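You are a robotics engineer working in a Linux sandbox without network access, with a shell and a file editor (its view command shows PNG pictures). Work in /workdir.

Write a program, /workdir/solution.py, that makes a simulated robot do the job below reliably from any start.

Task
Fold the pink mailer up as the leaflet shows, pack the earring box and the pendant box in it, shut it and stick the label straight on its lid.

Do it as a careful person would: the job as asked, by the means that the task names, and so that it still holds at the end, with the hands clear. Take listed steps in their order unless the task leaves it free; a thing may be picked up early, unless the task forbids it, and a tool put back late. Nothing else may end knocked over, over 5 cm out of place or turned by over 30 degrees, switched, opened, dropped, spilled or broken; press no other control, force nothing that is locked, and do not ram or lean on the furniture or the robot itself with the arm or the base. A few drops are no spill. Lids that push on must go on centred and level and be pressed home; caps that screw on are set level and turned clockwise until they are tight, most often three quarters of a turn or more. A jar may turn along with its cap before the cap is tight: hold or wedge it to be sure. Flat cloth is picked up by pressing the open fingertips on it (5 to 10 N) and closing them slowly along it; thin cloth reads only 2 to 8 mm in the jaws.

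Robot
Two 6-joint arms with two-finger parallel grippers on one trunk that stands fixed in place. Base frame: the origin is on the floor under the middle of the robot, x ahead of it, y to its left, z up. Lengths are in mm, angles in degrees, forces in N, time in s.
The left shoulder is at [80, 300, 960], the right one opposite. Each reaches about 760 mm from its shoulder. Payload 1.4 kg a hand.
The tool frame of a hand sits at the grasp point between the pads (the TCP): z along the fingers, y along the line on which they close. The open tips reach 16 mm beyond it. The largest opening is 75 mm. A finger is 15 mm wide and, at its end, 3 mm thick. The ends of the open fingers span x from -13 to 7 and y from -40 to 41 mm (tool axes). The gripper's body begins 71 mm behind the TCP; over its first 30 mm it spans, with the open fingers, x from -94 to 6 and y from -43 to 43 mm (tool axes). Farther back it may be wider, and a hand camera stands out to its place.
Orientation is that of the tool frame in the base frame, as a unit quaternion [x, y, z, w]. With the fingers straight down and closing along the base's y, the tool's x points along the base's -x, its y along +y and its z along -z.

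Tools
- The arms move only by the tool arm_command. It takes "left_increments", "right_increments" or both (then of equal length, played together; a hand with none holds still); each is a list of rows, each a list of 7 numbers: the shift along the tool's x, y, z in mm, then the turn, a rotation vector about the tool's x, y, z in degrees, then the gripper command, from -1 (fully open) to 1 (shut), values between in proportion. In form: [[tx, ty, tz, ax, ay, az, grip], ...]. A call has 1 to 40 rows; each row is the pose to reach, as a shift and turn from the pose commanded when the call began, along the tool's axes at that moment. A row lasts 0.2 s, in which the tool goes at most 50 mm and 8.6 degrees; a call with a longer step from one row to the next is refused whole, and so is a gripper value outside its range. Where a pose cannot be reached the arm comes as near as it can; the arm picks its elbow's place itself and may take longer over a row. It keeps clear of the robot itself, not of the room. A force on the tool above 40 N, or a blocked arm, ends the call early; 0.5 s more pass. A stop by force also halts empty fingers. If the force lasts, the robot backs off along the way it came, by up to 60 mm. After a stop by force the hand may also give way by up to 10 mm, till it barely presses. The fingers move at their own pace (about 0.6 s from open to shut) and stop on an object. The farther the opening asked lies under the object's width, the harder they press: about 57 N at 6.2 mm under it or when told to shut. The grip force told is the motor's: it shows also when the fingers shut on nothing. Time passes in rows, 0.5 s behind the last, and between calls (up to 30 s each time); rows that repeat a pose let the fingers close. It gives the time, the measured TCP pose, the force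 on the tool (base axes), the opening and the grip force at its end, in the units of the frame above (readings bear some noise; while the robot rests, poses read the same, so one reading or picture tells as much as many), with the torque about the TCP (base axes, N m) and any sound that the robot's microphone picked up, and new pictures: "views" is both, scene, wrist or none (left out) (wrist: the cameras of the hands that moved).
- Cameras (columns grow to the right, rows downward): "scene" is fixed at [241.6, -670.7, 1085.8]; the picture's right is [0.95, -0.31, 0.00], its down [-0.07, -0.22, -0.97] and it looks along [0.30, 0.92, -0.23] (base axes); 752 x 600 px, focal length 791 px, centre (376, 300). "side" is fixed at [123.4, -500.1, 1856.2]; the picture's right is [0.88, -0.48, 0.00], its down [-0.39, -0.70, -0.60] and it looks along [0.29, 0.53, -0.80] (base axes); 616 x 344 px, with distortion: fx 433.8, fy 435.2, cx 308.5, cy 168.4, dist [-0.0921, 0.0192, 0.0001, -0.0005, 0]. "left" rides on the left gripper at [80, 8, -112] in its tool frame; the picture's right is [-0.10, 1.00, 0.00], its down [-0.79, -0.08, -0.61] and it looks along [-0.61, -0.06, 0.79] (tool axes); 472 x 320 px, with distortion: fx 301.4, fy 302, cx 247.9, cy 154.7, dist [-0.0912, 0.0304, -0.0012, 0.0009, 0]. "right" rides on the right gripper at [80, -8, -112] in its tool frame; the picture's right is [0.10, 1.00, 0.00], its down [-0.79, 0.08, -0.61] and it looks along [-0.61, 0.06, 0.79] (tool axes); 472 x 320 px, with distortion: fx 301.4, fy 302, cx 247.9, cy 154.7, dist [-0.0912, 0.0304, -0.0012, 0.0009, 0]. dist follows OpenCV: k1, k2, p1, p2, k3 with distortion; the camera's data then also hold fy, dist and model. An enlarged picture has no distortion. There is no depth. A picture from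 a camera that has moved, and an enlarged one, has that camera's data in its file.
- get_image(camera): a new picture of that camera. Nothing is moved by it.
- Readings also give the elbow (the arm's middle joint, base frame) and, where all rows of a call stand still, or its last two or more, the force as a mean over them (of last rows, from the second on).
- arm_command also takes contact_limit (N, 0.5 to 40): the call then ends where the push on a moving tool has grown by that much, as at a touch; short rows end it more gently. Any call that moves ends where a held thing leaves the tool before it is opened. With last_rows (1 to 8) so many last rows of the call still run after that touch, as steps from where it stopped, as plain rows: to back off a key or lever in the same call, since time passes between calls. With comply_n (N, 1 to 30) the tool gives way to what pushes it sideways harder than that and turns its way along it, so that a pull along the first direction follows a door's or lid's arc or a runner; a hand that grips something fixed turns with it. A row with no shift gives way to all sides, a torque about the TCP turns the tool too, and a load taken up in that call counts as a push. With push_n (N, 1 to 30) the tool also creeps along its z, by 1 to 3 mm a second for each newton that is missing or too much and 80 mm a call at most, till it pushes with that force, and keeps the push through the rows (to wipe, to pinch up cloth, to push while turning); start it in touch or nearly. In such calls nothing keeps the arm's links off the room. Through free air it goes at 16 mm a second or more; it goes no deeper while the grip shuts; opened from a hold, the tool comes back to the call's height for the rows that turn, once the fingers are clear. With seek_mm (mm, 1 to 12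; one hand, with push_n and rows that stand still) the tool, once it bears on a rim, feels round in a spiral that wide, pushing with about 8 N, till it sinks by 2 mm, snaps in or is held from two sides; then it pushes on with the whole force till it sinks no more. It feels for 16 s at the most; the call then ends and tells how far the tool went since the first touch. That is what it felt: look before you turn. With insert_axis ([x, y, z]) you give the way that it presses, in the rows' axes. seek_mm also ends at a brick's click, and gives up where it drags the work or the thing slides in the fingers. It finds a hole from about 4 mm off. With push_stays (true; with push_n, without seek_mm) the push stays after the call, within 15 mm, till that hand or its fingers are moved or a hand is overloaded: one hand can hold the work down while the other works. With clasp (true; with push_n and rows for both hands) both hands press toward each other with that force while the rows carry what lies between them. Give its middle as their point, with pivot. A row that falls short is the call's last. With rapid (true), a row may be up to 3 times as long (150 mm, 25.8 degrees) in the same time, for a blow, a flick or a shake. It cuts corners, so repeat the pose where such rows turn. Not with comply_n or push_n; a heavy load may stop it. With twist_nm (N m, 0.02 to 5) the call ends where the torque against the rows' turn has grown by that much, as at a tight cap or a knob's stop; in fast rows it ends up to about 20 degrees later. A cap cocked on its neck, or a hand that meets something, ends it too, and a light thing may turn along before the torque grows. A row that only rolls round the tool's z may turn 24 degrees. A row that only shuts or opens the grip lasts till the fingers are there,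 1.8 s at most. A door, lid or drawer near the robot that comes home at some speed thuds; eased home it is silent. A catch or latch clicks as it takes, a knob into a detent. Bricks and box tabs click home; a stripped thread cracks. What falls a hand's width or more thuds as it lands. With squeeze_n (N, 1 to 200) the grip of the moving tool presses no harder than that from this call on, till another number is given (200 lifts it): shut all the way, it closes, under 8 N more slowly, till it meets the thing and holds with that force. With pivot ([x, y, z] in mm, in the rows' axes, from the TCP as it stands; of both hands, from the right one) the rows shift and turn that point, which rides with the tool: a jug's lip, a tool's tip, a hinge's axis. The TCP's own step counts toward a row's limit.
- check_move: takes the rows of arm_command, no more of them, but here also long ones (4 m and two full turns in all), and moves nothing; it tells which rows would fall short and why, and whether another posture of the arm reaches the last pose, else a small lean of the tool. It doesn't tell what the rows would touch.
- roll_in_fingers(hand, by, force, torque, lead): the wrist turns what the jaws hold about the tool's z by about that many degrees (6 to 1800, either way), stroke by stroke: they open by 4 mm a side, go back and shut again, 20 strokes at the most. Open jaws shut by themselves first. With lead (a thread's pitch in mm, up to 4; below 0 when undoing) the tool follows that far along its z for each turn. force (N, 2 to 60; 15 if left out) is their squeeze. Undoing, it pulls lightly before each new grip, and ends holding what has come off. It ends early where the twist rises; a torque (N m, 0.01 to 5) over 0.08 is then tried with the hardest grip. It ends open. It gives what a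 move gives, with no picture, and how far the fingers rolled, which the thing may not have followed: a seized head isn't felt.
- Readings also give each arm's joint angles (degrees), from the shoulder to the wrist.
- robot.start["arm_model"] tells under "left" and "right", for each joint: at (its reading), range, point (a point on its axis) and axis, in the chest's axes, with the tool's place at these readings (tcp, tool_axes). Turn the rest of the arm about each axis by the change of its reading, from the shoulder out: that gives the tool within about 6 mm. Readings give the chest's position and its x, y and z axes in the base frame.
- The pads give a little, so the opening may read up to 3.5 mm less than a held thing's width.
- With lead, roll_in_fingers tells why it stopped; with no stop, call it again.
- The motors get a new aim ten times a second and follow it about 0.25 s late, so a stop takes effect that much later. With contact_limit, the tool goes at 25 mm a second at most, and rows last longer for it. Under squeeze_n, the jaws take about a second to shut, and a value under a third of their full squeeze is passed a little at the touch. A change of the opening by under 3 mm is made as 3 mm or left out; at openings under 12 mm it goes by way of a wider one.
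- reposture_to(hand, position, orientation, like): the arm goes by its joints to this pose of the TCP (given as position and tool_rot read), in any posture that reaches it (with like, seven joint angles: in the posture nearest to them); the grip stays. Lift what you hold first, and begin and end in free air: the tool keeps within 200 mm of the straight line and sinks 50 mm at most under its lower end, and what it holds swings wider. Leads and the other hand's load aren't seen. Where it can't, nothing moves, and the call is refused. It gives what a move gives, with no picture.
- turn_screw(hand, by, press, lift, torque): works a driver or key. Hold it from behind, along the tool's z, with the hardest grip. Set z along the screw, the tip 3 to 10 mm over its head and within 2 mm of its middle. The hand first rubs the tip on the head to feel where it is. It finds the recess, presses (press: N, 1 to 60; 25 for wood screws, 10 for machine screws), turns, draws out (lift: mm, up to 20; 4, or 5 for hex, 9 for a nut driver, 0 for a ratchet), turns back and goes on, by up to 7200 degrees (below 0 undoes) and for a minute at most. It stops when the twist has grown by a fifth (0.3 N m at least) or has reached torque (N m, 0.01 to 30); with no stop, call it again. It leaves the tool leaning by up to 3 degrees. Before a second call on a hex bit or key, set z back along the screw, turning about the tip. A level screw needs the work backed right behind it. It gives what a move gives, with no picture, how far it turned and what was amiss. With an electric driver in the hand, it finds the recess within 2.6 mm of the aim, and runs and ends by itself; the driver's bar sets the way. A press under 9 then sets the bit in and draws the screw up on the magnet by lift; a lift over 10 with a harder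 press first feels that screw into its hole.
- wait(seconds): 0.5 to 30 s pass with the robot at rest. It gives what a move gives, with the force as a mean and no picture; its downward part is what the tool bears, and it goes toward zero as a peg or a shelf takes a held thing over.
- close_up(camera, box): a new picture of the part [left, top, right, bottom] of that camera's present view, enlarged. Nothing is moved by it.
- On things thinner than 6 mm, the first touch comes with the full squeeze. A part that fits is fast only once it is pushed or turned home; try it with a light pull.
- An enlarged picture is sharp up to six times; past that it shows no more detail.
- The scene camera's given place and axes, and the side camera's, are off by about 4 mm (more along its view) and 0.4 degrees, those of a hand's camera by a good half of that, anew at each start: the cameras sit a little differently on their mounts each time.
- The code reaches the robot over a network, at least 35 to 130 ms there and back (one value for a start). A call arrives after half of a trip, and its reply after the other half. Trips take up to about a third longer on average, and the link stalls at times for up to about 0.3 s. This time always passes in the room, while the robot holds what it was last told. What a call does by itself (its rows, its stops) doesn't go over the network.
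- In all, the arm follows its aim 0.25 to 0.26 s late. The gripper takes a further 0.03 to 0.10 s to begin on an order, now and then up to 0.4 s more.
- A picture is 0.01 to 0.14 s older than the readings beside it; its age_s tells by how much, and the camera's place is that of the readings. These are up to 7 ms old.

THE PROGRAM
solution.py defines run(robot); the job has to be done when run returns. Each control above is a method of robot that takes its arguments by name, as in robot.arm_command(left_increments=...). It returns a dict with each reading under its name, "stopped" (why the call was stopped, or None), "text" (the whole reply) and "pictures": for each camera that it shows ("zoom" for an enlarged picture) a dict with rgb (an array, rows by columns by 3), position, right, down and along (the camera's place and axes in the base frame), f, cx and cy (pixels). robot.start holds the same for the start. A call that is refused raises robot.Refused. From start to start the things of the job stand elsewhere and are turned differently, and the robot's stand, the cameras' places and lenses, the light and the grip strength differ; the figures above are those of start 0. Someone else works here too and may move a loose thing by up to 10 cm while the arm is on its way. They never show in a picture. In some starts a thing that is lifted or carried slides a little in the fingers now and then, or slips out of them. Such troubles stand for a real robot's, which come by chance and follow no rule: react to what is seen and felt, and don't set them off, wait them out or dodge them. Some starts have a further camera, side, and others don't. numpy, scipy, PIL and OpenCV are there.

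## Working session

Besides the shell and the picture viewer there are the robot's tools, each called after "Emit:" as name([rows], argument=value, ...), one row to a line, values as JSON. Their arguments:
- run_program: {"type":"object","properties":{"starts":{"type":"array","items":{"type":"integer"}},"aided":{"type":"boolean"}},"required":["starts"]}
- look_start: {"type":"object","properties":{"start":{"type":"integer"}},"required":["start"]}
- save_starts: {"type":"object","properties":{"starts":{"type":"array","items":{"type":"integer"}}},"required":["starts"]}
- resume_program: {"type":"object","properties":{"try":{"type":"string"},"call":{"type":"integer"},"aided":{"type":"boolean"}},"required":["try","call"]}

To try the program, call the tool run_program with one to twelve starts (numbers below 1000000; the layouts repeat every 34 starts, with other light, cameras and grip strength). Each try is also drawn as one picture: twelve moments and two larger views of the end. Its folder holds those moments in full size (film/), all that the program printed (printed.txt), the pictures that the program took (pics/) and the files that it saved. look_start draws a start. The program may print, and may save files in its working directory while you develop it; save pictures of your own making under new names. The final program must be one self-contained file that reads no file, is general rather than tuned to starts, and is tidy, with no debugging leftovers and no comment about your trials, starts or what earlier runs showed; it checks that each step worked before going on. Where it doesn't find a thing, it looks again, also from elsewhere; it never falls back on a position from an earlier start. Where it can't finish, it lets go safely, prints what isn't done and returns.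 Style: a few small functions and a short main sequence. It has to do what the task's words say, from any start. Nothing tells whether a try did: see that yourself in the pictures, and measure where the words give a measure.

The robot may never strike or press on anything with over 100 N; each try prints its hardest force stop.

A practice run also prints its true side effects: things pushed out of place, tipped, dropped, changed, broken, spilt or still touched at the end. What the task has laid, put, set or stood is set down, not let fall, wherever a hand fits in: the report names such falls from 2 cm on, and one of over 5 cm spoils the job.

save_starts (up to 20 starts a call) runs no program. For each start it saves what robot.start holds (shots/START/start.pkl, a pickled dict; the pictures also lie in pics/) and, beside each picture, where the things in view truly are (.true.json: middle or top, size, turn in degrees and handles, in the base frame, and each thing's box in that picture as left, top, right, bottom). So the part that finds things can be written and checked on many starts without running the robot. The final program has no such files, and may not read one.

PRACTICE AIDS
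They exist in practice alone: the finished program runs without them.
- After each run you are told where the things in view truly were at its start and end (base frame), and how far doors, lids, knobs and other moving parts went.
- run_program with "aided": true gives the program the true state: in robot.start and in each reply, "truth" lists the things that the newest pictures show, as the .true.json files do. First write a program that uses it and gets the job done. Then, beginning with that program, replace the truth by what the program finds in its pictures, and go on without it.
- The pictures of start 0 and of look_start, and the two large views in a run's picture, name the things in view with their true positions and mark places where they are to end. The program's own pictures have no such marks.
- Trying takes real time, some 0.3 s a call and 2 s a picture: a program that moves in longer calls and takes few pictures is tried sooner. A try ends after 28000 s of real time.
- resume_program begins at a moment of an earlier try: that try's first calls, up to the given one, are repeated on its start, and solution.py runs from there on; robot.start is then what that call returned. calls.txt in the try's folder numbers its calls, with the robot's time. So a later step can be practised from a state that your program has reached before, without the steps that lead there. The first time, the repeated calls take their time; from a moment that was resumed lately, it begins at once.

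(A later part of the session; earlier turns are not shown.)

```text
truly, parts that move: pink mailer left wall top turns from 90 (shut) to 0 (open) degrees: -0 at the start, -0 to 103 on the way, 88.9 at the end; pink mailer left inner wall turns from 90 (shut) to 0 (open) degrees: -0 at the start, -0 to 104.7 on the way, 90.4 at the end; pink mailer left outer wall turns from 90 (shut) to 0 (open) degrees: -0 at the start, -0.1 to 90.4 on the way, 89.5 at the end; pink mailer left front ear turns from 90 (shut) to 0 (open) degrees: -0 at the start, -77 to 172.1 on the way, 89.4 at the end; pink mailer right front ear turns from 90 (shut) to 0 (open) degrees: -0 at the start, -77 to 172.1 on the way, 89.4 at the end; pink mailer front wall turns from 90 (shut) to 0 (open) degrees: 0 at the start, 0 to 163.7 on the way, 89.3 at the end; pink mailer left back ear turns from 90 (shut) to 0 (open) degrees: 0 at the start, 0 to 172 on the way, 89.5 at the end; pink mailer back wall turns from 90 (shut) to 0 (open) degrees: -0 at the start, -1.3 to 92.1 on the way, 91 at the end
354 DONE

start 28: the program ran to its end; ended at 262 s after 169 calls; force stops 0; side effects: none; picture: runs/099_start28/film.png
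truly, at the start (base frame, mm): pink mailer middle [392.0, -101.0, 741.0], turned -83.0 degrees; earring box middle [623.0, 63.0, 749.0], turned 89.0 degrees; pink mailer inside top [396.0, -101.0, 742.0], turned -83.0 degrees; pendant box middle [550.0, 187.0, 749.0], turned 33.0 degrees; label middle [464.0, -368.0, 802.0], turned -80.0 degrees; brass spacer bead middle [375.0, 490.0, 744.0], turned -90.0 degrees; pen finial middle [375.0, 400.0, 747.0], turned -90.0 degrees; ink refill middle [485.0, 570.0, 777.0], turned -90.0 degrees; marble pen holder middle [485.0, 430.0, 761.0], turned -90.0 degrees; pen parts block middle [485.0, 570.0, 757.0], turned -90.0 degrees; brass spacer bead middle [385.0, 330.0, 744.0], turned -90.0 degrees; pen barrel middle [530.0, 570.0, 783.0], turned -90.0 degrees; pink clay bead middle [455.0, 330.0, 746.0], turned -90.0 degrees; pink mailer front wall middle [313.0, -111.0, 741.0], turned to 0.0 degrees (shut 90.0, open 0.0); pink mailer right front ear middle [326.0, -210.0, 741.0], turned to -0.0 degrees (shut 90.0, open 0.0); daisy clay bead middle [385.0, 270.0, 748.0], turned -90.0 degrees
truly, at the end (base frame, mm): pink mailer middle [392.0, -101.0, 741.0], turned -83.0 degrees; earring box middle [623.0, 63.0, 749.0], turned 89.0 degrees; pink mailer inside top [396.0, -101.0, 742.0], turned -83.0 degrees; pendant box middle [316.0, 337.0, 749.0], turned 31.0 degrees; label middle [464.0, -368.0, 802.0], turned -80.0 degrees; pink mailer left back ear middle [458.0, 8.0, 741.0], turned to 0.0 degrees (shut 90.0, open 0.0); pink mailer left lid wing middle [540.0, 11.0, 741.0], turned to 0.0 degrees (shut 90.0, open 0.0); pink mailer left wall top middle [376.0, 39.0, 741.0], turned to -0.0 degrees (shut 90.0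, open 0.0); pink mailer left outer wall middle [379.0, 8.0, 741.0], turned to -0.0 degrees (shut 90.0, open 0.0); pink mailer left inner wall middle [372.0, 70.0, 741.0], turned to -0.0 degrees (shut 90.0, open 0.0); pink mailer back wall middle [472.0, -92.0, 741.0], turned to -0.0 degrees (shut 90.0, open 0.0); pink mailer lid middle [550.0, -82.0, 741.0], turned to -0.0 degrees (shut 90.0, open 0.0); pink mailer left front ear middle [303.0, -10.0, 741.0], turned to -0.0 degrees (shut 90.0, open 0.0); pink mailer tuck flap middle [625.0, -73.0, 741.0], turned to -0.0 degrees (shut 90.0, open 0.0); pink mailer front wall middle [313.0, -111.0, 741.0], turned to 0.0 degrees (shut 90.0, open 0.0); pink mailer right front ear middle [326.0, -210.0, 741.0], turned to -0.0 degrees (shut 90.0, open 0.0)
truly, parts that move: pink mailer front wall turns from 90 (shut) to 0 (open) degrees: 0 at the start, 0 to 0 on the way, 0 at the end; pink mailer right front ear turns from 90 (shut) to 0 (open) degrees: -0 at the start, -0 to -0 on the way, -0 at the end; pink mailer right inner wall turns from 90 (shut) to 0 (open) degrees: -0 at the start, -0 to -0 on the way, -0 at the end; pink mailer right wall top turns from 90 (shut) to 0 (open) degrees: -0 at the start, -0 to -0 on the way, -0 at the end; pink mailer right outer wall turns from 90 (shut) to 0 (open) degrees: -0 at the start, -0 to -0 on the way, -0 at the end; pink mailer left inner wall turns from 90 (shut) to 0 (open) degrees: -0 at the start, -0 to -0 on the way, -0 at the end; pink mailer back wall turns from 90 (shut) to 0 (open) degrees: -0 at the start, -0 to -0 on the way, -0 at the end; pink mailer left wall top turns from 90 (shut) to 0 (open) degrees: -0 at the start, -0 to -0 on the way, -0 at the end
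169 GAVE UP put the earring box aside

start 30: the program ran to its end; ended at 999 s after 390 calls; force stops 0; side effects: none; picture: runs/099_start30/film.png
truly, at the start (base frame, mm): pink mailer middle [523.0, -67.0, 741.0], turned 62.0 degrees; earring box middle [315.0, 206.0, 749.0], turned 134.0 degrees; pink mailer inside top [519.0, -65.0, 742.0], turned 62.0 degrees; pendant box middle [408.0, 213.0, 749.0], turned -4.0 degrees; label middle [315.0, -288.0, 802.0], turned -97.0 degrees; label stand middle [317.0, -289.0, 771.0], turned -97.0 degrees; pink mailer left back ear middle [406.0, -118.0, 741.0], turned to 0.0 degrees (shut 90.0, open 0.0); pink mailer left inner wall middle [441.0, -218.0, 741.0], turned to -0.0 degrees (shut 90.0, open 0.0); pink mailer left wall top middle [456.0, -191.0, 741.0], turned to -0.0 degrees (shut 90.0, open 0.0); pink mailer left lid wing middle [338.0, -73.0, 741.0], turned to 0.0 degrees (shut 90.0, open 0.0); pink mailer left outer wall middle [471.0, -163.0, 741.0], turned to -0.0 degrees (shut 90.0, open 0.0); pink mailer tuck flap middle [317.0, 45.0, 741.0], turned to -0.0 degrees (shut 90.0, open 0.0); pink mailer back wall middle [452.0, -29.0, 741.0], turned to -0.0 degrees (shut 90.0, open 0.0); pink mailer left front ear middle [544.0, -193.0, 741.0], turned to -0.0 degrees (shut 90.0, open 0.0); pink mailer lid middle [383.0, 9.0, 741.0], turned to -0.0 degrees (shut 90.0, open 0.0); pink mailer right lid wing middle [427.0, 92.0, 741.0], turned to 0.0 degrees (shut 90.0, open 0.0)
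truly, at the end (base frame, mm): pink mailer middle [381.0, 37.0, 741.0], turned -95.0 degrees; earring box middle [384.0, 73.0, 751.0], turned 174.0 degrees; pink mailer inside top [385.0, 36.0, 742.0], turned -95.0 degrees; pendant box middle [375.0, 6.0, 751.0], turned 84.0 degrees; label middle [377.0, 15.0, 798.0], turned -94.0 degrees; label stand middle [317.0, -289.0, 771.0], turned -97.0 degrees; daisy clay bead middle [385.0, 320.0, 748.0], turned -90.0 degrees; brass spacer bead middle [385.0, 380.0, 744.0], turned -90.0 degrees; pink mailer right wall top middle [375.0, -42.0, 799.0], turned to 89.9 degrees (shut 90.0, open 0.0); pink mailer left wall top middle [388.0, 115.0, 799.0], turned to 87.2 degrees (shut 90.0, open 0.0); pink mailer right front ear middle [346.0, -39.0, 769.0], turned to 89.4 degrees (shut 90.0, open 0.0); pink mailer right outer wall middle [375.0, -44.0, 770.0], turned to 89.5 degrees (shut 90.0, open 0.0); pink mailer left front ear middle [359.0, 117.0, 769.0], turned to 89.4 degrees (shut 90.0, open 0.0); white clay bead middle [455.0, 320.0, 745.0], turned -90.0 degrees; pink mailer right lid wing middle [375.0, -36.0, 775.0], turned to 89.0 degrees (shut 90.0, open 0.0); pink mailer right inner wall middle [375.0, -39.0, 771.0], turned to 89.3 degrees (shut 90.0, open 0.0)
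truly, parts that move: pink mailer left back ear turns from 90 (shut) to 0 (open) degrees: 0 at the start, -0.2 to 172 on the way, 89.5 at the end; pink mailer left inner wall turns from 90 (shut) to 0 (open) degrees: -0 at the start, -0 to 104.8 on the way, 92.1 at the end; pink mailer left wall top turns from 90 (shut) to 0 (open) degrees: -0 at the start, -0 to 100.4 on the way, 87.2 at the end; pink mailer left lid wing turns from 90 (shut) to 0 (open) degrees: 0 at the start, 0 to 172.1 on the way, 89 at the end; pink mailer left outer wall turns from 90 (shut) to 0 (open) degrees: -0 at the start, -0.2 to 90.4 on the way, 89.5 at the end; pink mailer tuck flap turns from 90 (shut) to 0 (open) degrees: -0 at the start, -0 to 131.2 on the way, 88.4 at the end; pink mailer back wall turns from 90 (shut) to 0 (open) degrees: -0 at the start, -0.8 to 92.1 on the way, 91.2 at the end; pink mailer left front ear turns from 90 (shut) to 0 (open) degrees: -0 at the start, -79.8 to 172.1 on the way, 89.4 at the end
390 DONE

start 31: the program ran to its end; ended at 986 s after 390 calls; force stops 0; side effects: none; picture: runs/099_start31/film.png
truly, at the start (base frame, mm): pink mailer middle [380.0, 211.0, 741.0], turned -128.0 degrees; earring box middle [524.0, 407.0, 749.0], turned 10.0 degrees; pink mailer inside top [383.0, 208.0, 742.0], turned -128.0 degrees; pendant box middle [601.0, 287.0, 749.0], turned 117.0 degrees; label middle [553.0, -107.0, 802.0], turned -121.0 degrees; pink mailer front wall middle [317.0, 260.0, 741.0], turned to 0.0 degrees (shut 90.0, open 0.0); pink mailer right inner wall middle [275.0, 75.0, 741.0], turned to -0.0 degrees (shut 90.0, open 0.0); pink mailer right wall top middle [293.0, 99.0, 741.0], turned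 to -0.0 degrees (shut 90.0, open 0.0); pink mailer right front ear middle [257.0, 179.0, 741.0], turned to -0.0 degrees (shut 90.0, open 0.0); pink mailer right outer wall middle [313.0, 124.0, 741.0], turned to -0.0 degrees (shut 90.0, open 0.0); pink mailer left front ear middle [380.0, 338.0, 741.0], turned to -0.0 degrees (shut 90.0, open 0.0); pink mailer right back ear middle [380.0, 83.0, 741.0], turned to 0.0 degrees (shut 90.0, open 0.0); pink mailer left outer wall middle [448.0, 298.0, 741.0], turned to -0.0 degrees (shut 90.0, open 0.0); pink mailer right lid wing middle [449.0, 38.0, 741.0], turned to 0.0 degrees (shut 90.0, open 0.0); pink mailer left wall top middle [467.0, 322.0, 741.0], turned to -0.0 degrees (shut 90.0, open 0.0); pink mailer back wall middle [443.0, 162.0, 741.0], turned to -0.0 degrees (shut 90.0, open 0.0)
truly, at the end (base frame, mm): pink mailer middle [397.0, 9.0, 741.0], turned -84.0 degrees; earring box middle [393.0, 48.0, 751.0], turned 7.0 degrees; pendant box middle [401.0, -18.0, 751.0], turned 92.0 degrees; label middle [398.0, -21.0, 799.0], turned -85.0 degrees; black clay slug middle [385.0, -320.0, 747.0], turned -90.0 degrees; pink mailer left wall top middle [389.0, 88.0, 799.0], turned to 88.1 degrees (shut 90.0, open 0.0); pink mailer right wall top middle [404.0, -69.0, 799.0], turned to 88.5 degrees (shut 90.0, open 0.0); pink mailer right front ear middle [375.0, -72.0, 769.0], turned to 89.4 degrees (shut 90.0, open 0.0); pink mailer left front ear middle [360.0, 85.0, 769.0], turned to 89.4 degrees (shut 90.0, open 0.0); pink mailer left outer wall middle [388.0, 90.0, 770.0], turned to 89.5 degrees (shut 90.0, open 0.0); pink mailer left lid wing middle [389.0, 81.0, 776.0], turned to 90.8 degrees (shut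 90.0, open 0.0); pink mailer left inner wall middle [389.0, 85.0, 771.0], turned to 91.2 degrees (shut 90.0, open 0.0); white clay slug middle [385.0, -385.0, 747.0], turned -90.0 degrees; purple clay slug middle [455.0, -325.0, 747.0], turned -90.0 degrees; pink mailer right outer wall middle [405.0, -71.0, 770.0], turned to 89.5 degrees (shut 90.0, open 0.0); pink mailer right lid wing middle [403.0, -63.0, 776.0], turned to 89.0 degrees (shut 90.0, open 0.0)
truly, parts that move: pink mailer front wall turns from 90 (shut) to 0 (open) degrees: 0 at the start, 0 to 163.5 on the way, 89.3 at the end; pink mailer right inner wall turns from 90 (shut) to 0 (open) degrees: -0 at the start, -0 to 105.5 on the way, 90.7 at the end; pink mailer right wall top turns from 90 (shut) to 0 (open) degrees: -0 at the start, -0 to 100.5 on the way, 88.5 at the end; pink mailer right front ear turns from 90 (shut) to 0 (open) degrees: -0 at the start, -77.3 to 172.1 on the way, 89.4 at the end; pink mailer right outer wall turns from 90 (shut) to 0 (open) degrees: -0 at the start, -1.3 to 89.7 on the way, 89.5 at the end; pink mailer left front ear turns from 90 (shut) to 0 (open) degrees: -0 at the start, -77.3 to 172.1 on the way, 89.4 at the end; pink mailer right back ear turns from 90 (shut) to 0 (open) degrees: 0 at the start, -0.5 to 172 on the way, 89.5 at the end; pink mailer left outer wall turns from 90 (shut) to 0 (open) degrees: -0 at the start, -0 to 90.3 on the way, 89.5 at the end
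390 DONE

start 32: the program ran to its end; ended at 1081 s after 437 calls; force stops 0; side effects: none; picture: runs/099_start32/film.png
truly, at the start (base frame, mm): pink mailer middle [452.0, 23.0, 741.0], turned -75.0 degrees; earring box middle [407.0, 331.0, 749.0], turned 74.0 degrees; pink mailer inside top [456.0, 24.0, 742.0], turned -75.0 degrees; pendant box middle [513.0, 278.0, 749.0], turned 46.0 degrees; label middle [621.0, -153.0, 802.0], turned -105.0 degrees; pink mailer left inner wall middle [408.0, 190.0, 741.0], turned to -0.0 degrees (shut 90.0, open 0.0); pink mailer left wall top middle [416.0, 160.0, 741.0], turned to -0.0 degrees (shut 90.0, open 0.0); pink mailer left front ear middle [351.0, 101.0, 741.0], turned to -0.0 degrees (shut 90.0, open 0.0); pink mailer left outer wall middle [424.0, 130.0, 741.0], turned to -0.0 degrees (shut 90.0, open 0.0); pink mailer left back ear middle [502.0, 141.0, 741.0], turned to 0.0 degrees (shut 90.0, open 0.0); pink mailer front wall middle [375.0, 3.0, 741.0], turned to 0.0 degrees (shut 90.0, open 0.0); pink mailer right front ear middle [402.0, -94.0, 741.0], turned to -0.0 degrees (shut 90.0, open 0.0); daisy clay bead middle [435.0, 420.0, 748.0], turned -90.0 degrees; pink mailer right outer wall middle [480.0, -83.0, 741.0], turned to -0.0 degrees (shut 90.0, open 0.0); pink mailer left lid wing middle [583.0, 155.0, 741.0], turned to 0.0 degrees (shut 90.0, open 0.0); pink mailer right wall top middle [488.0, -113.0, 741.0], turned to -0.0 degrees (shut 90.0, open 0.0)
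truly, at the end (base frame, mm): pink mailer middle [390.0, 5.0, 741.0], turned -97.0 degrees; earring box middle [399.0, 42.0, 751.0], turned 84.0 degrees; pink mailer inside top [394.0, 4.0, 742.0], turned -97.0 degrees; pendant box middle [388.0, -24.0, 751.0], turned 84.0 degrees; label middle [392.0, -21.0, 798.0], turned -97.0 degrees; pink mailer right wall top middle [381.0, -74.0, 799.0], turned to 88.6 degrees (shut 90.0, open 0.0); pink mailer left wall top middle [399.0, 83.0, 799.0], turned to 87.8 degrees (shut 90.0, open 0.0); pink mailer left front ear middle [370.0, 86.0, 769.0], turned to 89.4 degrees (shut 90.0, open 0.0); pink mailer right front ear middle [352.0, -70.0, 769.0], turned to 89.4 degrees (shut 90.0, open 0.0); pink mailer right outer wall middle [381.0, -76.0, 770.0], turned to 89.5 degrees (shut 90.0, open 0.0); pink mailer right lid wing middle [382.0, -68.0, 775.0], turned to 89.0 degrees (shut 90.0, open 0.0); pink mailer right inner wall middle [381.0, -71.0, 771.0], turned to 90.6 degrees (shut 90.0, open 0.0); pink mailer left outer wall middle [399.0, 85.0, 770.0], turned to 89.5 degrees (shut 90.0, open 0.0); pink mailer left lid wing middle [398.0, 77.0, 775.0], turned to 89.0 degrees (shut 90.0, open 0.0); pink mailer left inner wall middle [399.0, 80.0, 771.0], turned to 91.5 degrees (shut 90.0, open 0.0); pink mailer right back ear middle [409.0, -77.0, 768.0], turned to 89.5 degrees (shut 90.0, open 0.0)
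truly, parts that move: pink mailer left inner wall turns from 90 (shut) to 0 (open) degrees: -0 at the start, -0 to 104.8 on the way, 91.5 at the end; pink mailer left wall top turns from 90 (shut) to 0 (open) degrees: -0 at the start, -0 to 102.2 on the way, 87.8 at the end; pink mailer left front ear turns from 90 (shut) to 0 (open) degrees: -0 at the start, -75.4 to 172.1 on the way, 89.4 at the end; pink mailer left outer wall turns from 90 (shut) to 0 (open) degrees: -0 at the start, -0.2 to 90.4 on the way, 89.5 at the end; pink mailer left back ear turns from 90 (shut) to 0 (open) degrees: 0 at the start, 0 to 172 on the way, 89.5 at the end; pink mailer front wall turns from 90 (shut) to 0 (open) degrees: 0 at the start, 0 to 162.8 on the way, 89.3 at the end; pink mailer right front ear turns from 90 (shut) to 0 (open) degrees: -0 at the start, -75.4 to 172.1 on the way, 89.4 at the end; pink mailer right outer wall turns from 90 (shut) to 0 (open) degrees: -0 at the start, -0.4 to 89.7 on the way, 89.5 at the end
437 DONE

start 33: the program ran to its end; ended at 1082 s after 423 calls; force stops 0; side effects: none; picture: runs/099_start33/film.png
truly, at the start (base frame, mm): pink mailer middle [355.0, -1.0, 741.0], turned -83.0 degrees; earring box middle [501.0, 211.0, 749.0], turned 154.0 degrees; pink mailer inside top [359.0, 0.0, 742.0], turned -83.0 degrees; pendant box middle [242.0, 188.0, 749.0], turned 52.0 degrees; label middle [467.0, -319.0, 802.0], turned -57.0 degrees; pink mailer left inner wall middle [335.0, 170.0, 741.0], turned to -0.0 degrees (shut 90.0, open 0.0); pink mailer right front ear middle [289.0, -110.0, 741.0], turned to -0.0 degrees (shut 90.0, open 0.0); pink mailer left wall top middle [338.0, 139.0,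 741.0], turned to -0.0 degrees (shut 90.0, open 0.0); pink mailer left outer wall middle [342.0, 108.0, 741.0], turned to -0.0 degrees (shut 90.0, open 0.0); pink mailer right outer wall middle [368.0, -110.0, 741.0], turned to -0.0 degrees (shut 90.0, open 0.0); pink mailer right wall top middle [372.0, -141.0, 741.0], turned to -0.0 degrees (shut 90.0, open 0.0); pink mailer left back ear middle [421.0, 108.0, 741.0], turned to 0.0 degrees (shut 90.0, open 0.0); pink mailer front wall middle [276.0, -10.0, 741.0], turned to 0.0 degrees (shut 90.0, open 0.0); pink mailer right inner wall middle [375.0, -172.0, 741.0], turned to -0.0 degrees (shut 90.0, open 0.0); pink mailer left front ear middle [265.0, 90.0, 741.0], turned to -0.0 degrees (shut 90.0, open 0.0); pink mailer right back ear middle [445.0, -91.0, 741.0], turned to 0.0 degrees (shut 90.0, open 0.0)
truly, at the end (base frame, mm): pink mailer middle [412.0, -14.0, 741.0], turned -75.0 degrees; earring box middle [403.0, 25.0, 751.0], turned -75.0 degrees; pink mailer inside top [415.0, -13.0, 742.0], turned -75.0 degrees; pendant box middle [417.0, -38.0, 751.0], turned 105.0 degrees; label middle [419.0, -34.0, 798.0], turned -75.0 degrees; daisy clay bead middle [335.0, 320.0, 748.0], turned -90.0 degrees; white clay bead middle [405.0, 320.0, 745.0], turned -90.0 degrees; pink mailer left wall top middle [391.0, 63.0, 799.0], turned to 88.5 degrees (shut 90.0, open 0.0); label stand middle [469.0, -318.0, 771.0], turned -57.0 degrees; pink mailer right front ear middle [404.0, -97.0, 769.0], turned to 89.4 degrees (shut 90.0, open 0.0); pink mailer left outer wall middle [391.0, 65.0, 770.0], turned to 89.5 degrees (shut 90.0, open 0.0); pink mailer right wall top middle [432.0, -90.0, 799.0], turned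 to 88.6 degrees (shut 90.0, open 0.0); pink mailer left front ear middle [363.0, 55.0, 769.0], turned to 89.4 degrees (shut 90.0, open 0.0); pink mailer left inner wall middle [392.0, 60.0, 771.0], turned to 90.8 degrees (shut 90.0, open 0.0); pink mailer left lid wing middle [393.0, 56.0, 775.0], turned to 90.3 degrees (shut 90.0, open 0.0); pink mailer left back ear middle [419.0, 70.0, 768.0], turned to 89.5 degrees (shut 90.0, open 0.0)
truly, parts that move: pink mailer left inner wall turns from 90 (shut) to 0 (open) degrees: -0 at the start, -0 to 104.9 on the way, 90.8 at the end; pink mailer right front ear turns from 90 (shut) to 0 (open) degrees: -0 at the start, -79.4 to 172.1 on the way, 89.4 at the end; pink mailer left wall top turns from 90 (shut) to 0 (open) degrees: -0 at the start, -0 to 100.6 on the way, 88.5 at the end; pink mailer left outer wall turns from 90 (shut) to 0 (open) degrees: -0 at the start, -0.1 to 89.7 on the way, 89.5 at the end; pink mailer right outer wall turns from 90 (shut) to 0 (open) degrees: -0 at the start, -1 to 90.4 on the way, 89.5 at the end; pink mailer right wall top turns from 90 (shut) to 0 (open) degrees: -0 at the start, -0 to 103.1 on the way, 88.6 at the end; pink mailer left back ear turns from 90 (shut) to 0 (open) degrees: 0 at the start, 0 to 172 on the way, 89.5 at the end; pink mailer front wall turns from 90 (shut) to 0 (open) degrees: 0 at the start, 0 to 164.2 on the way, 89.4 at the end
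423 DONE

start 12: the program ran to its end; ended at 964 s after 373 calls; force stops 0; side effects: none; picture: runs/099_start12/film.png
truly, at the start (base frame, mm): pink mailer middle [510.0, -37.0, 741.0], turned 47.0 degrees; earring box middle [449.0, 307.0, 749.0], turned 57.0 degrees; pink mailer inside top [507.0, -34.0, 742.0], turned 47.0 degrees; pendant box middle [620.0, 282.0, 749.0], turned -176.0 degrees; label middle [596.0, -252.0, 802.0], turned -85.0 degrees; pink mailer left inner wall middle [394.0, -163.0, 741.0], turned to -0.0 degrees (shut 90.0, open 0.0); pink mailer left wall top middle [415.0, -141.0, 741.0], turned to -0.0 degrees (shut 90.0, open 0.0); pink mailer left outer wall middle [436.0, -118.0, 741.0], turned to -0.0 degrees (shut 90.0, open 0.0); pink mailer tuck flap middle [338.0, 122.0, 741.0], turned to -0.0 degrees (shut 90.0, open 0.0); pink mailer left back ear middle [385.0, -58.0, 741.0], turned to 0.0 degrees (shut 90.0, open 0.0); pink mailer left front ear middle [500.0, -164.0, 741.0], turned to -0.0 degrees (shut 90.0, open 0.0); pink mailer lid middle [394.0, 71.0, 741.0], turned to -0.0 degrees (shut 90.0, open 0.0); pink mailer left lid wing middle [329.0, 3.0, 741.0], turned to 0.0 degrees (shut 90.0, open 0.0); pink mailer right lid wing middle [457.0, 141.0, 741.0], turned to 0.0 degrees (shut 90.0, open 0.0); pink mailer back wall middle [452.0, 18.0, 741.0], turned to -0.0 degrees (shut 90.0, open 0.0); pink mailer front wall middle [569.0, -91.0, 741.0], turned to 0.0 degrees (shut 90.0, open 0.0)
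truly, at the end (base frame, mm): pink mailer middle [422.0, 16.0, 741.0], turned -77.0 degrees; earring box middle [415.0, 51.0, 751.0], turned 103.0 degrees; pink mailer inside top [426.0, 17.0, 742.0], turned -77.0 degrees; pendant box middle [431.0, -14.0, 751.0], turned -79.0 degrees; label middle [429.0, -6.0, 798.0], turned -77.0 degrees; pink mailer left wall top middle [404.0, 93.0, 799.0], turned to 88.8 degrees (shut 90.0, open 0.0); daisy clay bead middle [435.0, 370.0, 748.0], turned -90.0 degrees; pink mailer left outer wall middle [404.0, 95.0, 770.0], turned to 89.5 degrees (shut 90.0, open 0.0); pink mailer left front ear middle [376.0, 86.0, 769.0], turned to 89.4 degrees (shut 90.0, open 0.0); pink mailer right wall top middle [440.0, -60.0, 799.0], turned to 88.4 degrees (shut 90.0, open 0.0); pink mailer right front ear middle [411.0, -67.0, 769.0], turned to 89.4 degrees (shut 90.0, open 0.0); pink mailer left inner wall middle [405.0, 90.0, 771.0], turned to 90.4 degrees (shut 90.0, open 0.0); pink mailer left lid wing middle [406.0, 87.0, 775.0], turned to 90.9 degrees (shut 90.0, open 0.0); pink mailer left back ear middle [432.0, 99.0, 768.0], turned to 89.5 degrees (shut 90.0, open 0.0); pink mailer right outer wall middle [440.0, -62.0, 770.0], turned to 89.5 degrees (shut 90.0, open 0.0); pink mailer right lid wing middle [438.0, -55.0, 775.0], turned to 89.0 degrees (shut 90.0, open 0.0)
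truly, parts that move: pink mailer left inner wall turns from 90 (shut) to 0 (open) degrees: -0 at the start, -0 to 102.9 on the way, 90.4 at the end; pink mailer left wall top turns from 90 (shut) to 0 (open) degrees: -0 at the start, -0 to 100.7 on the way, 88.8 at the end; pink mailer left outer wall turns from 90 (shut) to 0 (open) degrees: -0 at the start, -0 to 90.4 on the way, 89.5 at the end; pink mailer tuck flap turns from 90 (shut) to 0 (open) degrees: -0 at the start, -0.5 to 129.9 on the way, 88.2 at the end; pink mailer left back ear turns from 90 (shut) to 0 (open) degrees: 0 at the start, -0.8 to 172 on the way, 89.5 at the end; pink mailer left front ear turns from 90 (shut) to 0 (open) degrees: -0 at the start, -77.6 to 172.1 on the way, 89.4 at the end; pink mailer lid turns from 90 (shut) to 0 (open) degrees: -0 at the start, -37 to 91.3 on the way, 91.3 at the end; pink mailer left lid wing turns from 90 (shut) to 0 (open) degrees: 0 at the start, 0 to 172.1 on the way, 90.9 at the end
373 DONE

start 14: the program ran to its end; ended at 972 s after 372 calls; force stops 0; side effects: none; picture: runs/099_start14/film.png
truly, at the start (base frame, mm): pink mailer middle [488.0, -34.0, 741.0], turned -51.0 degrees; earring box middle [376.0, 245.0, 749.0], turned 154.0 degrees; pink mailer inside top [491.0, -32.0, 742.0], turned -51.0 degrees; pendant box middle [479.0, 231.0, 749.0], turned 94.0 degrees; label middle [584.0, -318.0, 802.0], turned -128.0 degrees; pink mailer front wall middle [427.0, -85.0, 741.0], turned to 0.0 degrees (shut 90.0, open 0.0); pink mailer right front ear middle [492.0, -162.0, 741.0], turned to -0.0 degrees (shut 90.0, open 0.0); pink mailer left front ear middle [364.0, -6.0, 741.0], turned to -0.0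 degrees (shut 90.0, open 0.0); pink mailer left inner wall middle [379.0, 99.0, 741.0], turned to -0.0 degrees (shut 90.0, open 0.0); pink mailer left wall top middle [398.0, 75.0, 741.0], turned to -0.0 degrees (shut 90.0, open 0.0); pink mailer right outer wall middle [558.0, -119.0, 741.0], turned to -0.0 degrees (shut 90.0, open 0.0); pink mailer left outer wall middle [418.0, 51.0, 741.0], turned to -0.0 degrees (shut 90.0, open 0.0); pink mailer right wall top middle [578.0, -143.0, 741.0], turned to -0.0 degrees (shut 90.0, open 0.0); pink mailer right inner wall middle [597.0, -167.0, 741.0], turned to -0.0 degrees (shut 90.0, open 0.0); pink mailer left back ear middle [485.0, 93.0, 741.0], turned to 0.0 degrees (shut 90.0, open 0.0); label stand middle [586.0, -319.0, 771.0], turned -128.0 degrees
truly, at the end (base frame, mm): pink mailer middle [404.0, 8.0, 741.0], turned -101.0 degrees; earring box middle [412.0, 43.0, 751.0], turned -102.0 degrees; label middle [404.0, -16.0, 798.0], turned -101.0 degrees; daisy clay bead middle [435.0, 320.0, 748.0], turned -90.0 degrees; pink mailer right wall top middle [389.0, -70.0, 799.0], turned to 89.0 degrees (shut 90.0, open 0.0); pink mailer left wall top middle [419.0, 85.0, 799.0], turned to 88.9 degrees (shut 90.0, open 0.0); pink mailer left front ear middle [391.0, 91.0, 769.0], turned to 89.4 degrees (shut 90.0, open 0.0); pink mailer right outer wall middle [388.0, -72.0, 770.0], turned to 89.5 degrees (shut 90.0, open 0.0); pink mailer right front ear middle [360.0, -64.0, 769.0], turned to 89.4 degrees (shut 90.0, open 0.0); pink mailer right inner wall middle [389.0, -67.0, 771.0], turned to 90.2 degrees (shut 90.0, open 0.0); pink mailer right lid wing middle [390.0, -63.0, 775.0], turned to 90.6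 degrees (shut 90.0, open 0.0); pink mailer right back ear middle [416.0, -75.0, 768.0], turned to 89.5 degrees (shut 90.0, open 0.0); pink mailer left outer wall middle [420.0, 87.0, 770.0], turned to 89.5 degrees (shut 90.0, open 0.0); pink mailer left lid wing middle [418.0, 79.0, 775.0], turned to 89.0 degrees (shut 90.0, open 0.0); pink mailer left inner wall middle [419.0, 82.0, 771.0], turned to 90.4 degrees (shut 90.0, open 0.0); brass spacer bead middle [435.0, 380.0, 744.0], turned -90.0 degrees
truly, parts that move: pink mailer front wall turns from 90 (shut) to 0 (open) degrees: 0 at the start, 0 to 164.1 on the way, 89.4 at the end; pink mailer right front ear turns from 90 (shut) to 0 (open) degrees: -0 at the start, -79 to 172.1 on the way, 89.4 at the end; pink mailer left front ear turns from 90 (shut) to 0 (open) degrees: -0 at the start, -79 to 172.1 on the way, 89.4 at the end; pink mailer left inner wall turns from 90 (shut) to 0 (open) degrees: -0 at the start, -0 to 104.8 on the way, 90.4 at the end; pink mailer left wall top turns from 90 (shut) to 0 (open) degrees: -0 at the start, -0 to 100.8 on the way, 88.9 at the end; pink mailer right outer wall turns from 90 (shut) to 0 (open) degrees: -0 at the start, -0 to 89.7 on the way, 89.5 at the end; pink mailer left outer wall turns from 90 (shut) to 0 (open) degrees: -0 at the start, -0.3 to 90.3 on the way, 89.5 at the end; pink mailer right wall top turns from 90 (shut) to 0 (open) degrees: -0 at the start, -0 to 100.6 on the way, 89 at the end
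372 DONE

start 22: the program ran to its end; ended at 1102 s after 456 calls; force stops 0; side effects: none; picture: runs/099_start22/film.png
truly, at the start (base frame, mm): pink mailer middle [457.0, 38.0, 741.0], turned -114.0 degrees; earring box middle [399.0, 332.0, 749.0], turned 50.0 degrees; pink mailer inside top [461.0, 36.0, 742.0], turned -114.0 degrees; pendant box middle [689.0, 155.0, 749.0], turned 10.0 degrees; label middle [646.0, -229.0, 802.0], turned -114.0 degrees; pink mailer right front ear middle [345.0, -23.0, 741.0], turned to -0.0 degrees (shut 90.0, open 0.0); pink mailer right inner wall middle [388.0, -120.0, 741.0], turned to -0.0 degrees (shut 90.0, open 0.0); pink mailer right wall top middle [400.0, -92.0, 741.0], turned to -0.0 degrees (shut 90.0, open 0.0); pink mailer right outer wall middle [413.0, -63.0, 741.0], turned to -0.0 degrees (shut 90.0, open 0.0); pink mailer front wall middle [384.0, 70.0, 741.0], turned to 0.0 degrees (shut 90.0, open 0.0); pink mailer left front ear middle [426.0, 161.0, 741.0], turned to -0.0 degrees (shut 90.0, open 0.0); pink mailer right back ear middle [488.0, -86.0, 741.0], turned to 0.0 degrees (shut 90.0, open 0.0); pink mailer left outer wall middle [501.0, 138.0, 741.0], turned to -0.0 degrees (shut 90.0, open 0.0); pink mailer back wall middle [530.0, 5.0, 741.0], turned to -0.0 degrees (shut 90.0, open 0.0); pink mailer left wall top middle [514.0, 167.0, 741.0], turned to -0.0 degrees (shut 90.0, open 0.0); pink mailer left inner wall middle [526.0, 195.0, 741.0], turned to -0.0 degrees (shut 90.0, open 0.0)
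truly, at the end (base frame, mm): pink mailer middle [405.0, 18.0, 741.0], turned -98.0 degrees; earring box middle [407.0, 55.0, 751.0], turned 83.0 degrees; pink mailer inside top [409.0, 17.0, 742.0], turned -98.0 degrees; pendant box middle [397.0, -12.0, 751.0], turned 81.0 degrees; label middle [404.0, -6.0, 798.0], turned -97.0 degrees; pink mailer right wall top middle [394.0, -60.0, 799.0], turned to 89.7 degrees (shut 90.0, open 0.0); pink mailer left wall top middle [415.0, 96.0, 799.0], turned to 87.5 degrees (shut 90.0, open 0.0); pink mailer left front ear middle [386.0, 100.0, 769.0], turned to 89.4 degrees (shut 90.0, open 0.0); pink mailer right front ear middle [366.0, -56.0, 769.0], turned to 89.4 degrees (shut 90.0, open 0.0); pink mailer right outer wall middle [394.0, -62.0, 770.0], turned to 89.5 degrees (shut 90.0, open 0.0); pink mailer right inner wall middle [395.0, -57.0, 771.0], turned to 89.6 degrees (shut 90.0, open 0.0); pink mailer right lid wing middle [395.0, -54.0, 775.0], turned to 90.6 degrees (shut 90.0, open 0.0); pink mailer left outer wall middle [415.0, 98.0, 770.0], turned to 89.5 degrees (shut 90.0, open 0.0); pink mailer left lid wing middle [414.0, 90.0, 775.0], turned to 89.0 degrees (shut 90.0, open 0.0); pink mailer right back ear middle [422.0, -64.0, 768.0], turned to 89.5 degrees (shut 90.0, open 0.0); pink mailer left inner wall middle [415.0, 93.0, 771.0], turned to 91.8 degrees (shut 90.0, open 0.0)
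truly, parts that move: pink mailer right front ear turns from 90 (shut) to 0 (open) degrees: -0 at the start, -77 to 172.1 on the way, 89.4 at the end; pink mailer right inner wall turns from 90 (shut) to 0 (open) degrees: -0 at the start, -0 to 105 on the way, 89.6 at the end; pink mailer right wall top turns from 90 (shut) to 0 (open) degrees: -0 at the start, -0 to 103.3 on the way, 89.7 at the end; pink mailer right outer wall turns from 90 (shut) to 0 (open) degrees: -0 at the start, -1.5 to 90.4 on the way, 89.5 at the end; pink mailer front wall turns from 90 (shut) to 0 (open) degrees: 0 at the start, 0 to 163.4 on the way, 89.2 at the end; pink mailer left front ear turns from 90 (shut) to 0 (open) degrees: -0 at the start, -77 to 172.1 on the way, 89.4 at the end; pink mailer right back ear turns from 90 (shut) to 0 (open) degrees: 0 at the start, -1.6 to 172 on the way, 89.5 at the end; pink mailer left outer wall turns from 90 (shut) to 0 (open) degrees: -0 at the start, -0 to 89.7 on the way, 89.5 at the end
456 DONE

start 18: the program ran to its end; ended at 956 s after 375 calls; force stops 0; side effects: none; picture: runs/099_start18/film.png
truly, at the start (base frame, mm): pink mailer middle [473.0, 115.0, 741.0], turned -93.0 degrees; earring box middle [376.0, 347.0, 749.0], turned -171.0 degrees; pink mailer inside top [477.0, 115.0, 742.0], turned -93.0 degrees; pendant box middle [635.0, 308.0, 749.0], turned -42.0 degrees; label middle [506.0, -230.0, 802.0], turned -72.0 degrees; pink mailer right front ear middle [389.0, 19.0, 741.0], turned to -0.0 degrees (shut 90.0, open 0.0); pink mailer left front ear middle [400.0, 220.0, 741.0], turned to -0.0 degrees (shut 90.0, open 0.0); pink mailer right inner wall middle [464.0, -56.0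, 741.0], turned to -0.0 degrees (shut 90.0, open 0.0); pink mailer front wall middle [393.0, 119.0, 741.0], turned to 0.0 degrees (shut 90.0, open 0.0); pink mailer right wall top middle [465.0, -26.0, 741.0], turned to -0.0 degrees (shut 90.0, open 0.0); pink mailer right outer wall middle [467.0, 5.0, 741.0], turned to -0.0 degrees (shut 90.0, open 0.0); pink mailer left outer wall middle [478.0, 225.0, 741.0], turned to -0.0 degrees (shut 90.0, open 0.0); pink mailer left wall top middle [480.0, 256.0, 741.0], turned to -0.0 degrees (shut 90.0, open 0.0); pink mailer left inner wall middle [482.0, 287.0, 741.0], turned to -0.0 degrees (shut 90.0, open 0.0); label stand middle [507.0, -230.0, 771.0], turned -72.0 degrees; pink mailer right back ear middle [546.0, 11.0, 741.0], turned to 0.0 degrees (shut 90.0, open 0.0)
truly, at the end (base frame, mm): pink mailer middle [377.0, 3.0, 741.0], turned -75.0 degrees; earring box middle [362.0, 39.0, 751.0], turned 105.0 degrees; pink mailer inside top [381.0, 4.0, 742.0], turned -75.0 degrees; pendant box middle [387.0, -24.0, 751.0], turned -77.0 degrees; label middle [387.0, -20.0, 798.0], turned -75.0 degrees; pink mailer left wall top middle [358.0, 79.0, 799.0], turned to 89.1 degrees (shut 90.0, open 0.0); pink mailer right wall top middle [397.0, -73.0, 799.0], turned to 88.6 degrees (shut 90.0, open 0.0); pink mailer right front ear middle [369.0, -81.0, 769.0], turned to 89.4 degrees (shut 90.0, open 0.0); pink mailer left outer wall middle [357.0, 81.0, 770.0], turned to 89.5 degrees (shut 90.0, open 0.0); pink mailer left inner wall middle [358.0, 76.0, 771.0], turned to 90.2 degrees (shut 90.0, open 0.0); pink mailer left lid wing middle [359.0, 73.0, 775.0], turned to 90.6 degrees (shut 90.0, open 0.0); pink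 mailer left front ear middle [329.0, 72.0, 769.0], turned to 89.4 degrees (shut 90.0, open 0.0); pink mailer left back ear middle [385.0, 86.0, 768.0], turned to 89.5 degrees (shut 90.0, open 0.0); pink mailer right outer wall middle [398.0, -76.0, 770.0], turned to 89.5 degrees (shut 90.0, open 0.0); pink mailer right lid wing middle [395.0, -67.0, 775.0], turned to 91.3 degrees (shut 90.0, open 0.0); pink mailer right inner wall middle [396.0, -71.0, 771.0], turned to 90.7 degrees (shut 90.0, open 0.0)
truly, parts that move: pink mailer right front ear turns from 90 (shut) to 0 (open) degrees: -0 at the start, -75.4 to 172.1 on the way, 89.4 at the end; pink mailer left front ear turns from 90 (shut) to 0 (open) degrees: -0 at the start, -75.4 to 172.1 on the way, 89.4 at the end; pink mailer right inner wall turns from 90 (shut) to 0 (open) degrees: -0 at the start, -0 to 104.5 on the way, 90.7 at the end; pink mailer front wall turns from 90 (shut) to 0 (open) degrees: 0 at the start, 0 to 162.8 on the way, 89.3 at the end; pink mailer right wall top turns from 90 (shut) to 0 (open) degrees: -0 at the start, -0 to 101.3 on the way, 88.6 at the end; pink mailer right outer wall turns from 90 (shut) to 0 (open) degrees: -0 at the start, -0.1 to 89.7 on the way, 89.5 at the end; pink mailer left outer wall turns from 90 (shut) to 0 (open) degrees: -0 at the start, -0 to 90.3 on the way, 89.5 at the end; pink mailer left wall top turns from 90 (shut) to 0 (open) degrees: -0 at the start, -0 to 100.1 on the way, 89.1 at the end
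375 DONE
```

```bash
cd /workdir && python ns.py 099
```

```text
== 099_start12 47 calibrated 0.97 | 373 DONE
== 099_start14 47 calibrated 0.96 | 73 crease a back ear: the ear slipped off the fingertip | 204 stopped in row 2 (left hand): the held thing left the tool; the commanded pose is now  | 372 DONE
== 099_start18 47 calibrated 0.95 | 225 pack the pendant box: the left fingers stand 0.0 mm apart | 375 DONE
== 099_start22 47 calibrated 0.96 | 65 crease a back ear: the ear slipped off the fingertip | 384 stick the label on: the label is not clear to see | 425 stick the label on: the label is not clear to see | 456 DONE
== 099_start25 47 calibrated 0.96 | 365 DONE
== 099_start26 47 calibrated 0.95 | 352 DONE
== 099_start27 47 calibrated 0.95 | 354 DONE
== 099_start28 47 calibrated 0.95 | 87 put the earring box aside: the earring box is not clear to see | 128 put the earring box aside: the earring box is not clear to see | 169 put the earring box aside: the earring box is not clear to see | 169 GAVE UP put the earring box aside
== 099_start30 47 calibrated 0.97 | 390 DONE
== 099_start31 47 calibrated 0.94 | 52 put the earring box aside: the left fingers stand 0.0 mm apart | 372 stopped in row 3 (right hand): the held thing left the tool; the commanded pose is now | 390 DONE
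== 099_start32 47 calibrated 0.96 | 65 crease a back ear: the ear slipped off the fingertip | 79 crease a back ear: the ear slipped off the fingertip | 83 unreachable left [480. 135. 841.] [30. 70. 32. 85. 125. 42.] -0 | 406 stick the label on: the label is not clear to see | 407 unreachable left [274. 149. 970.] [28. 20. 85. 85. 87. 18.] 1 | 437 DONE
== 099_start33 47 calibrated 0.97 | 423 DONE
```

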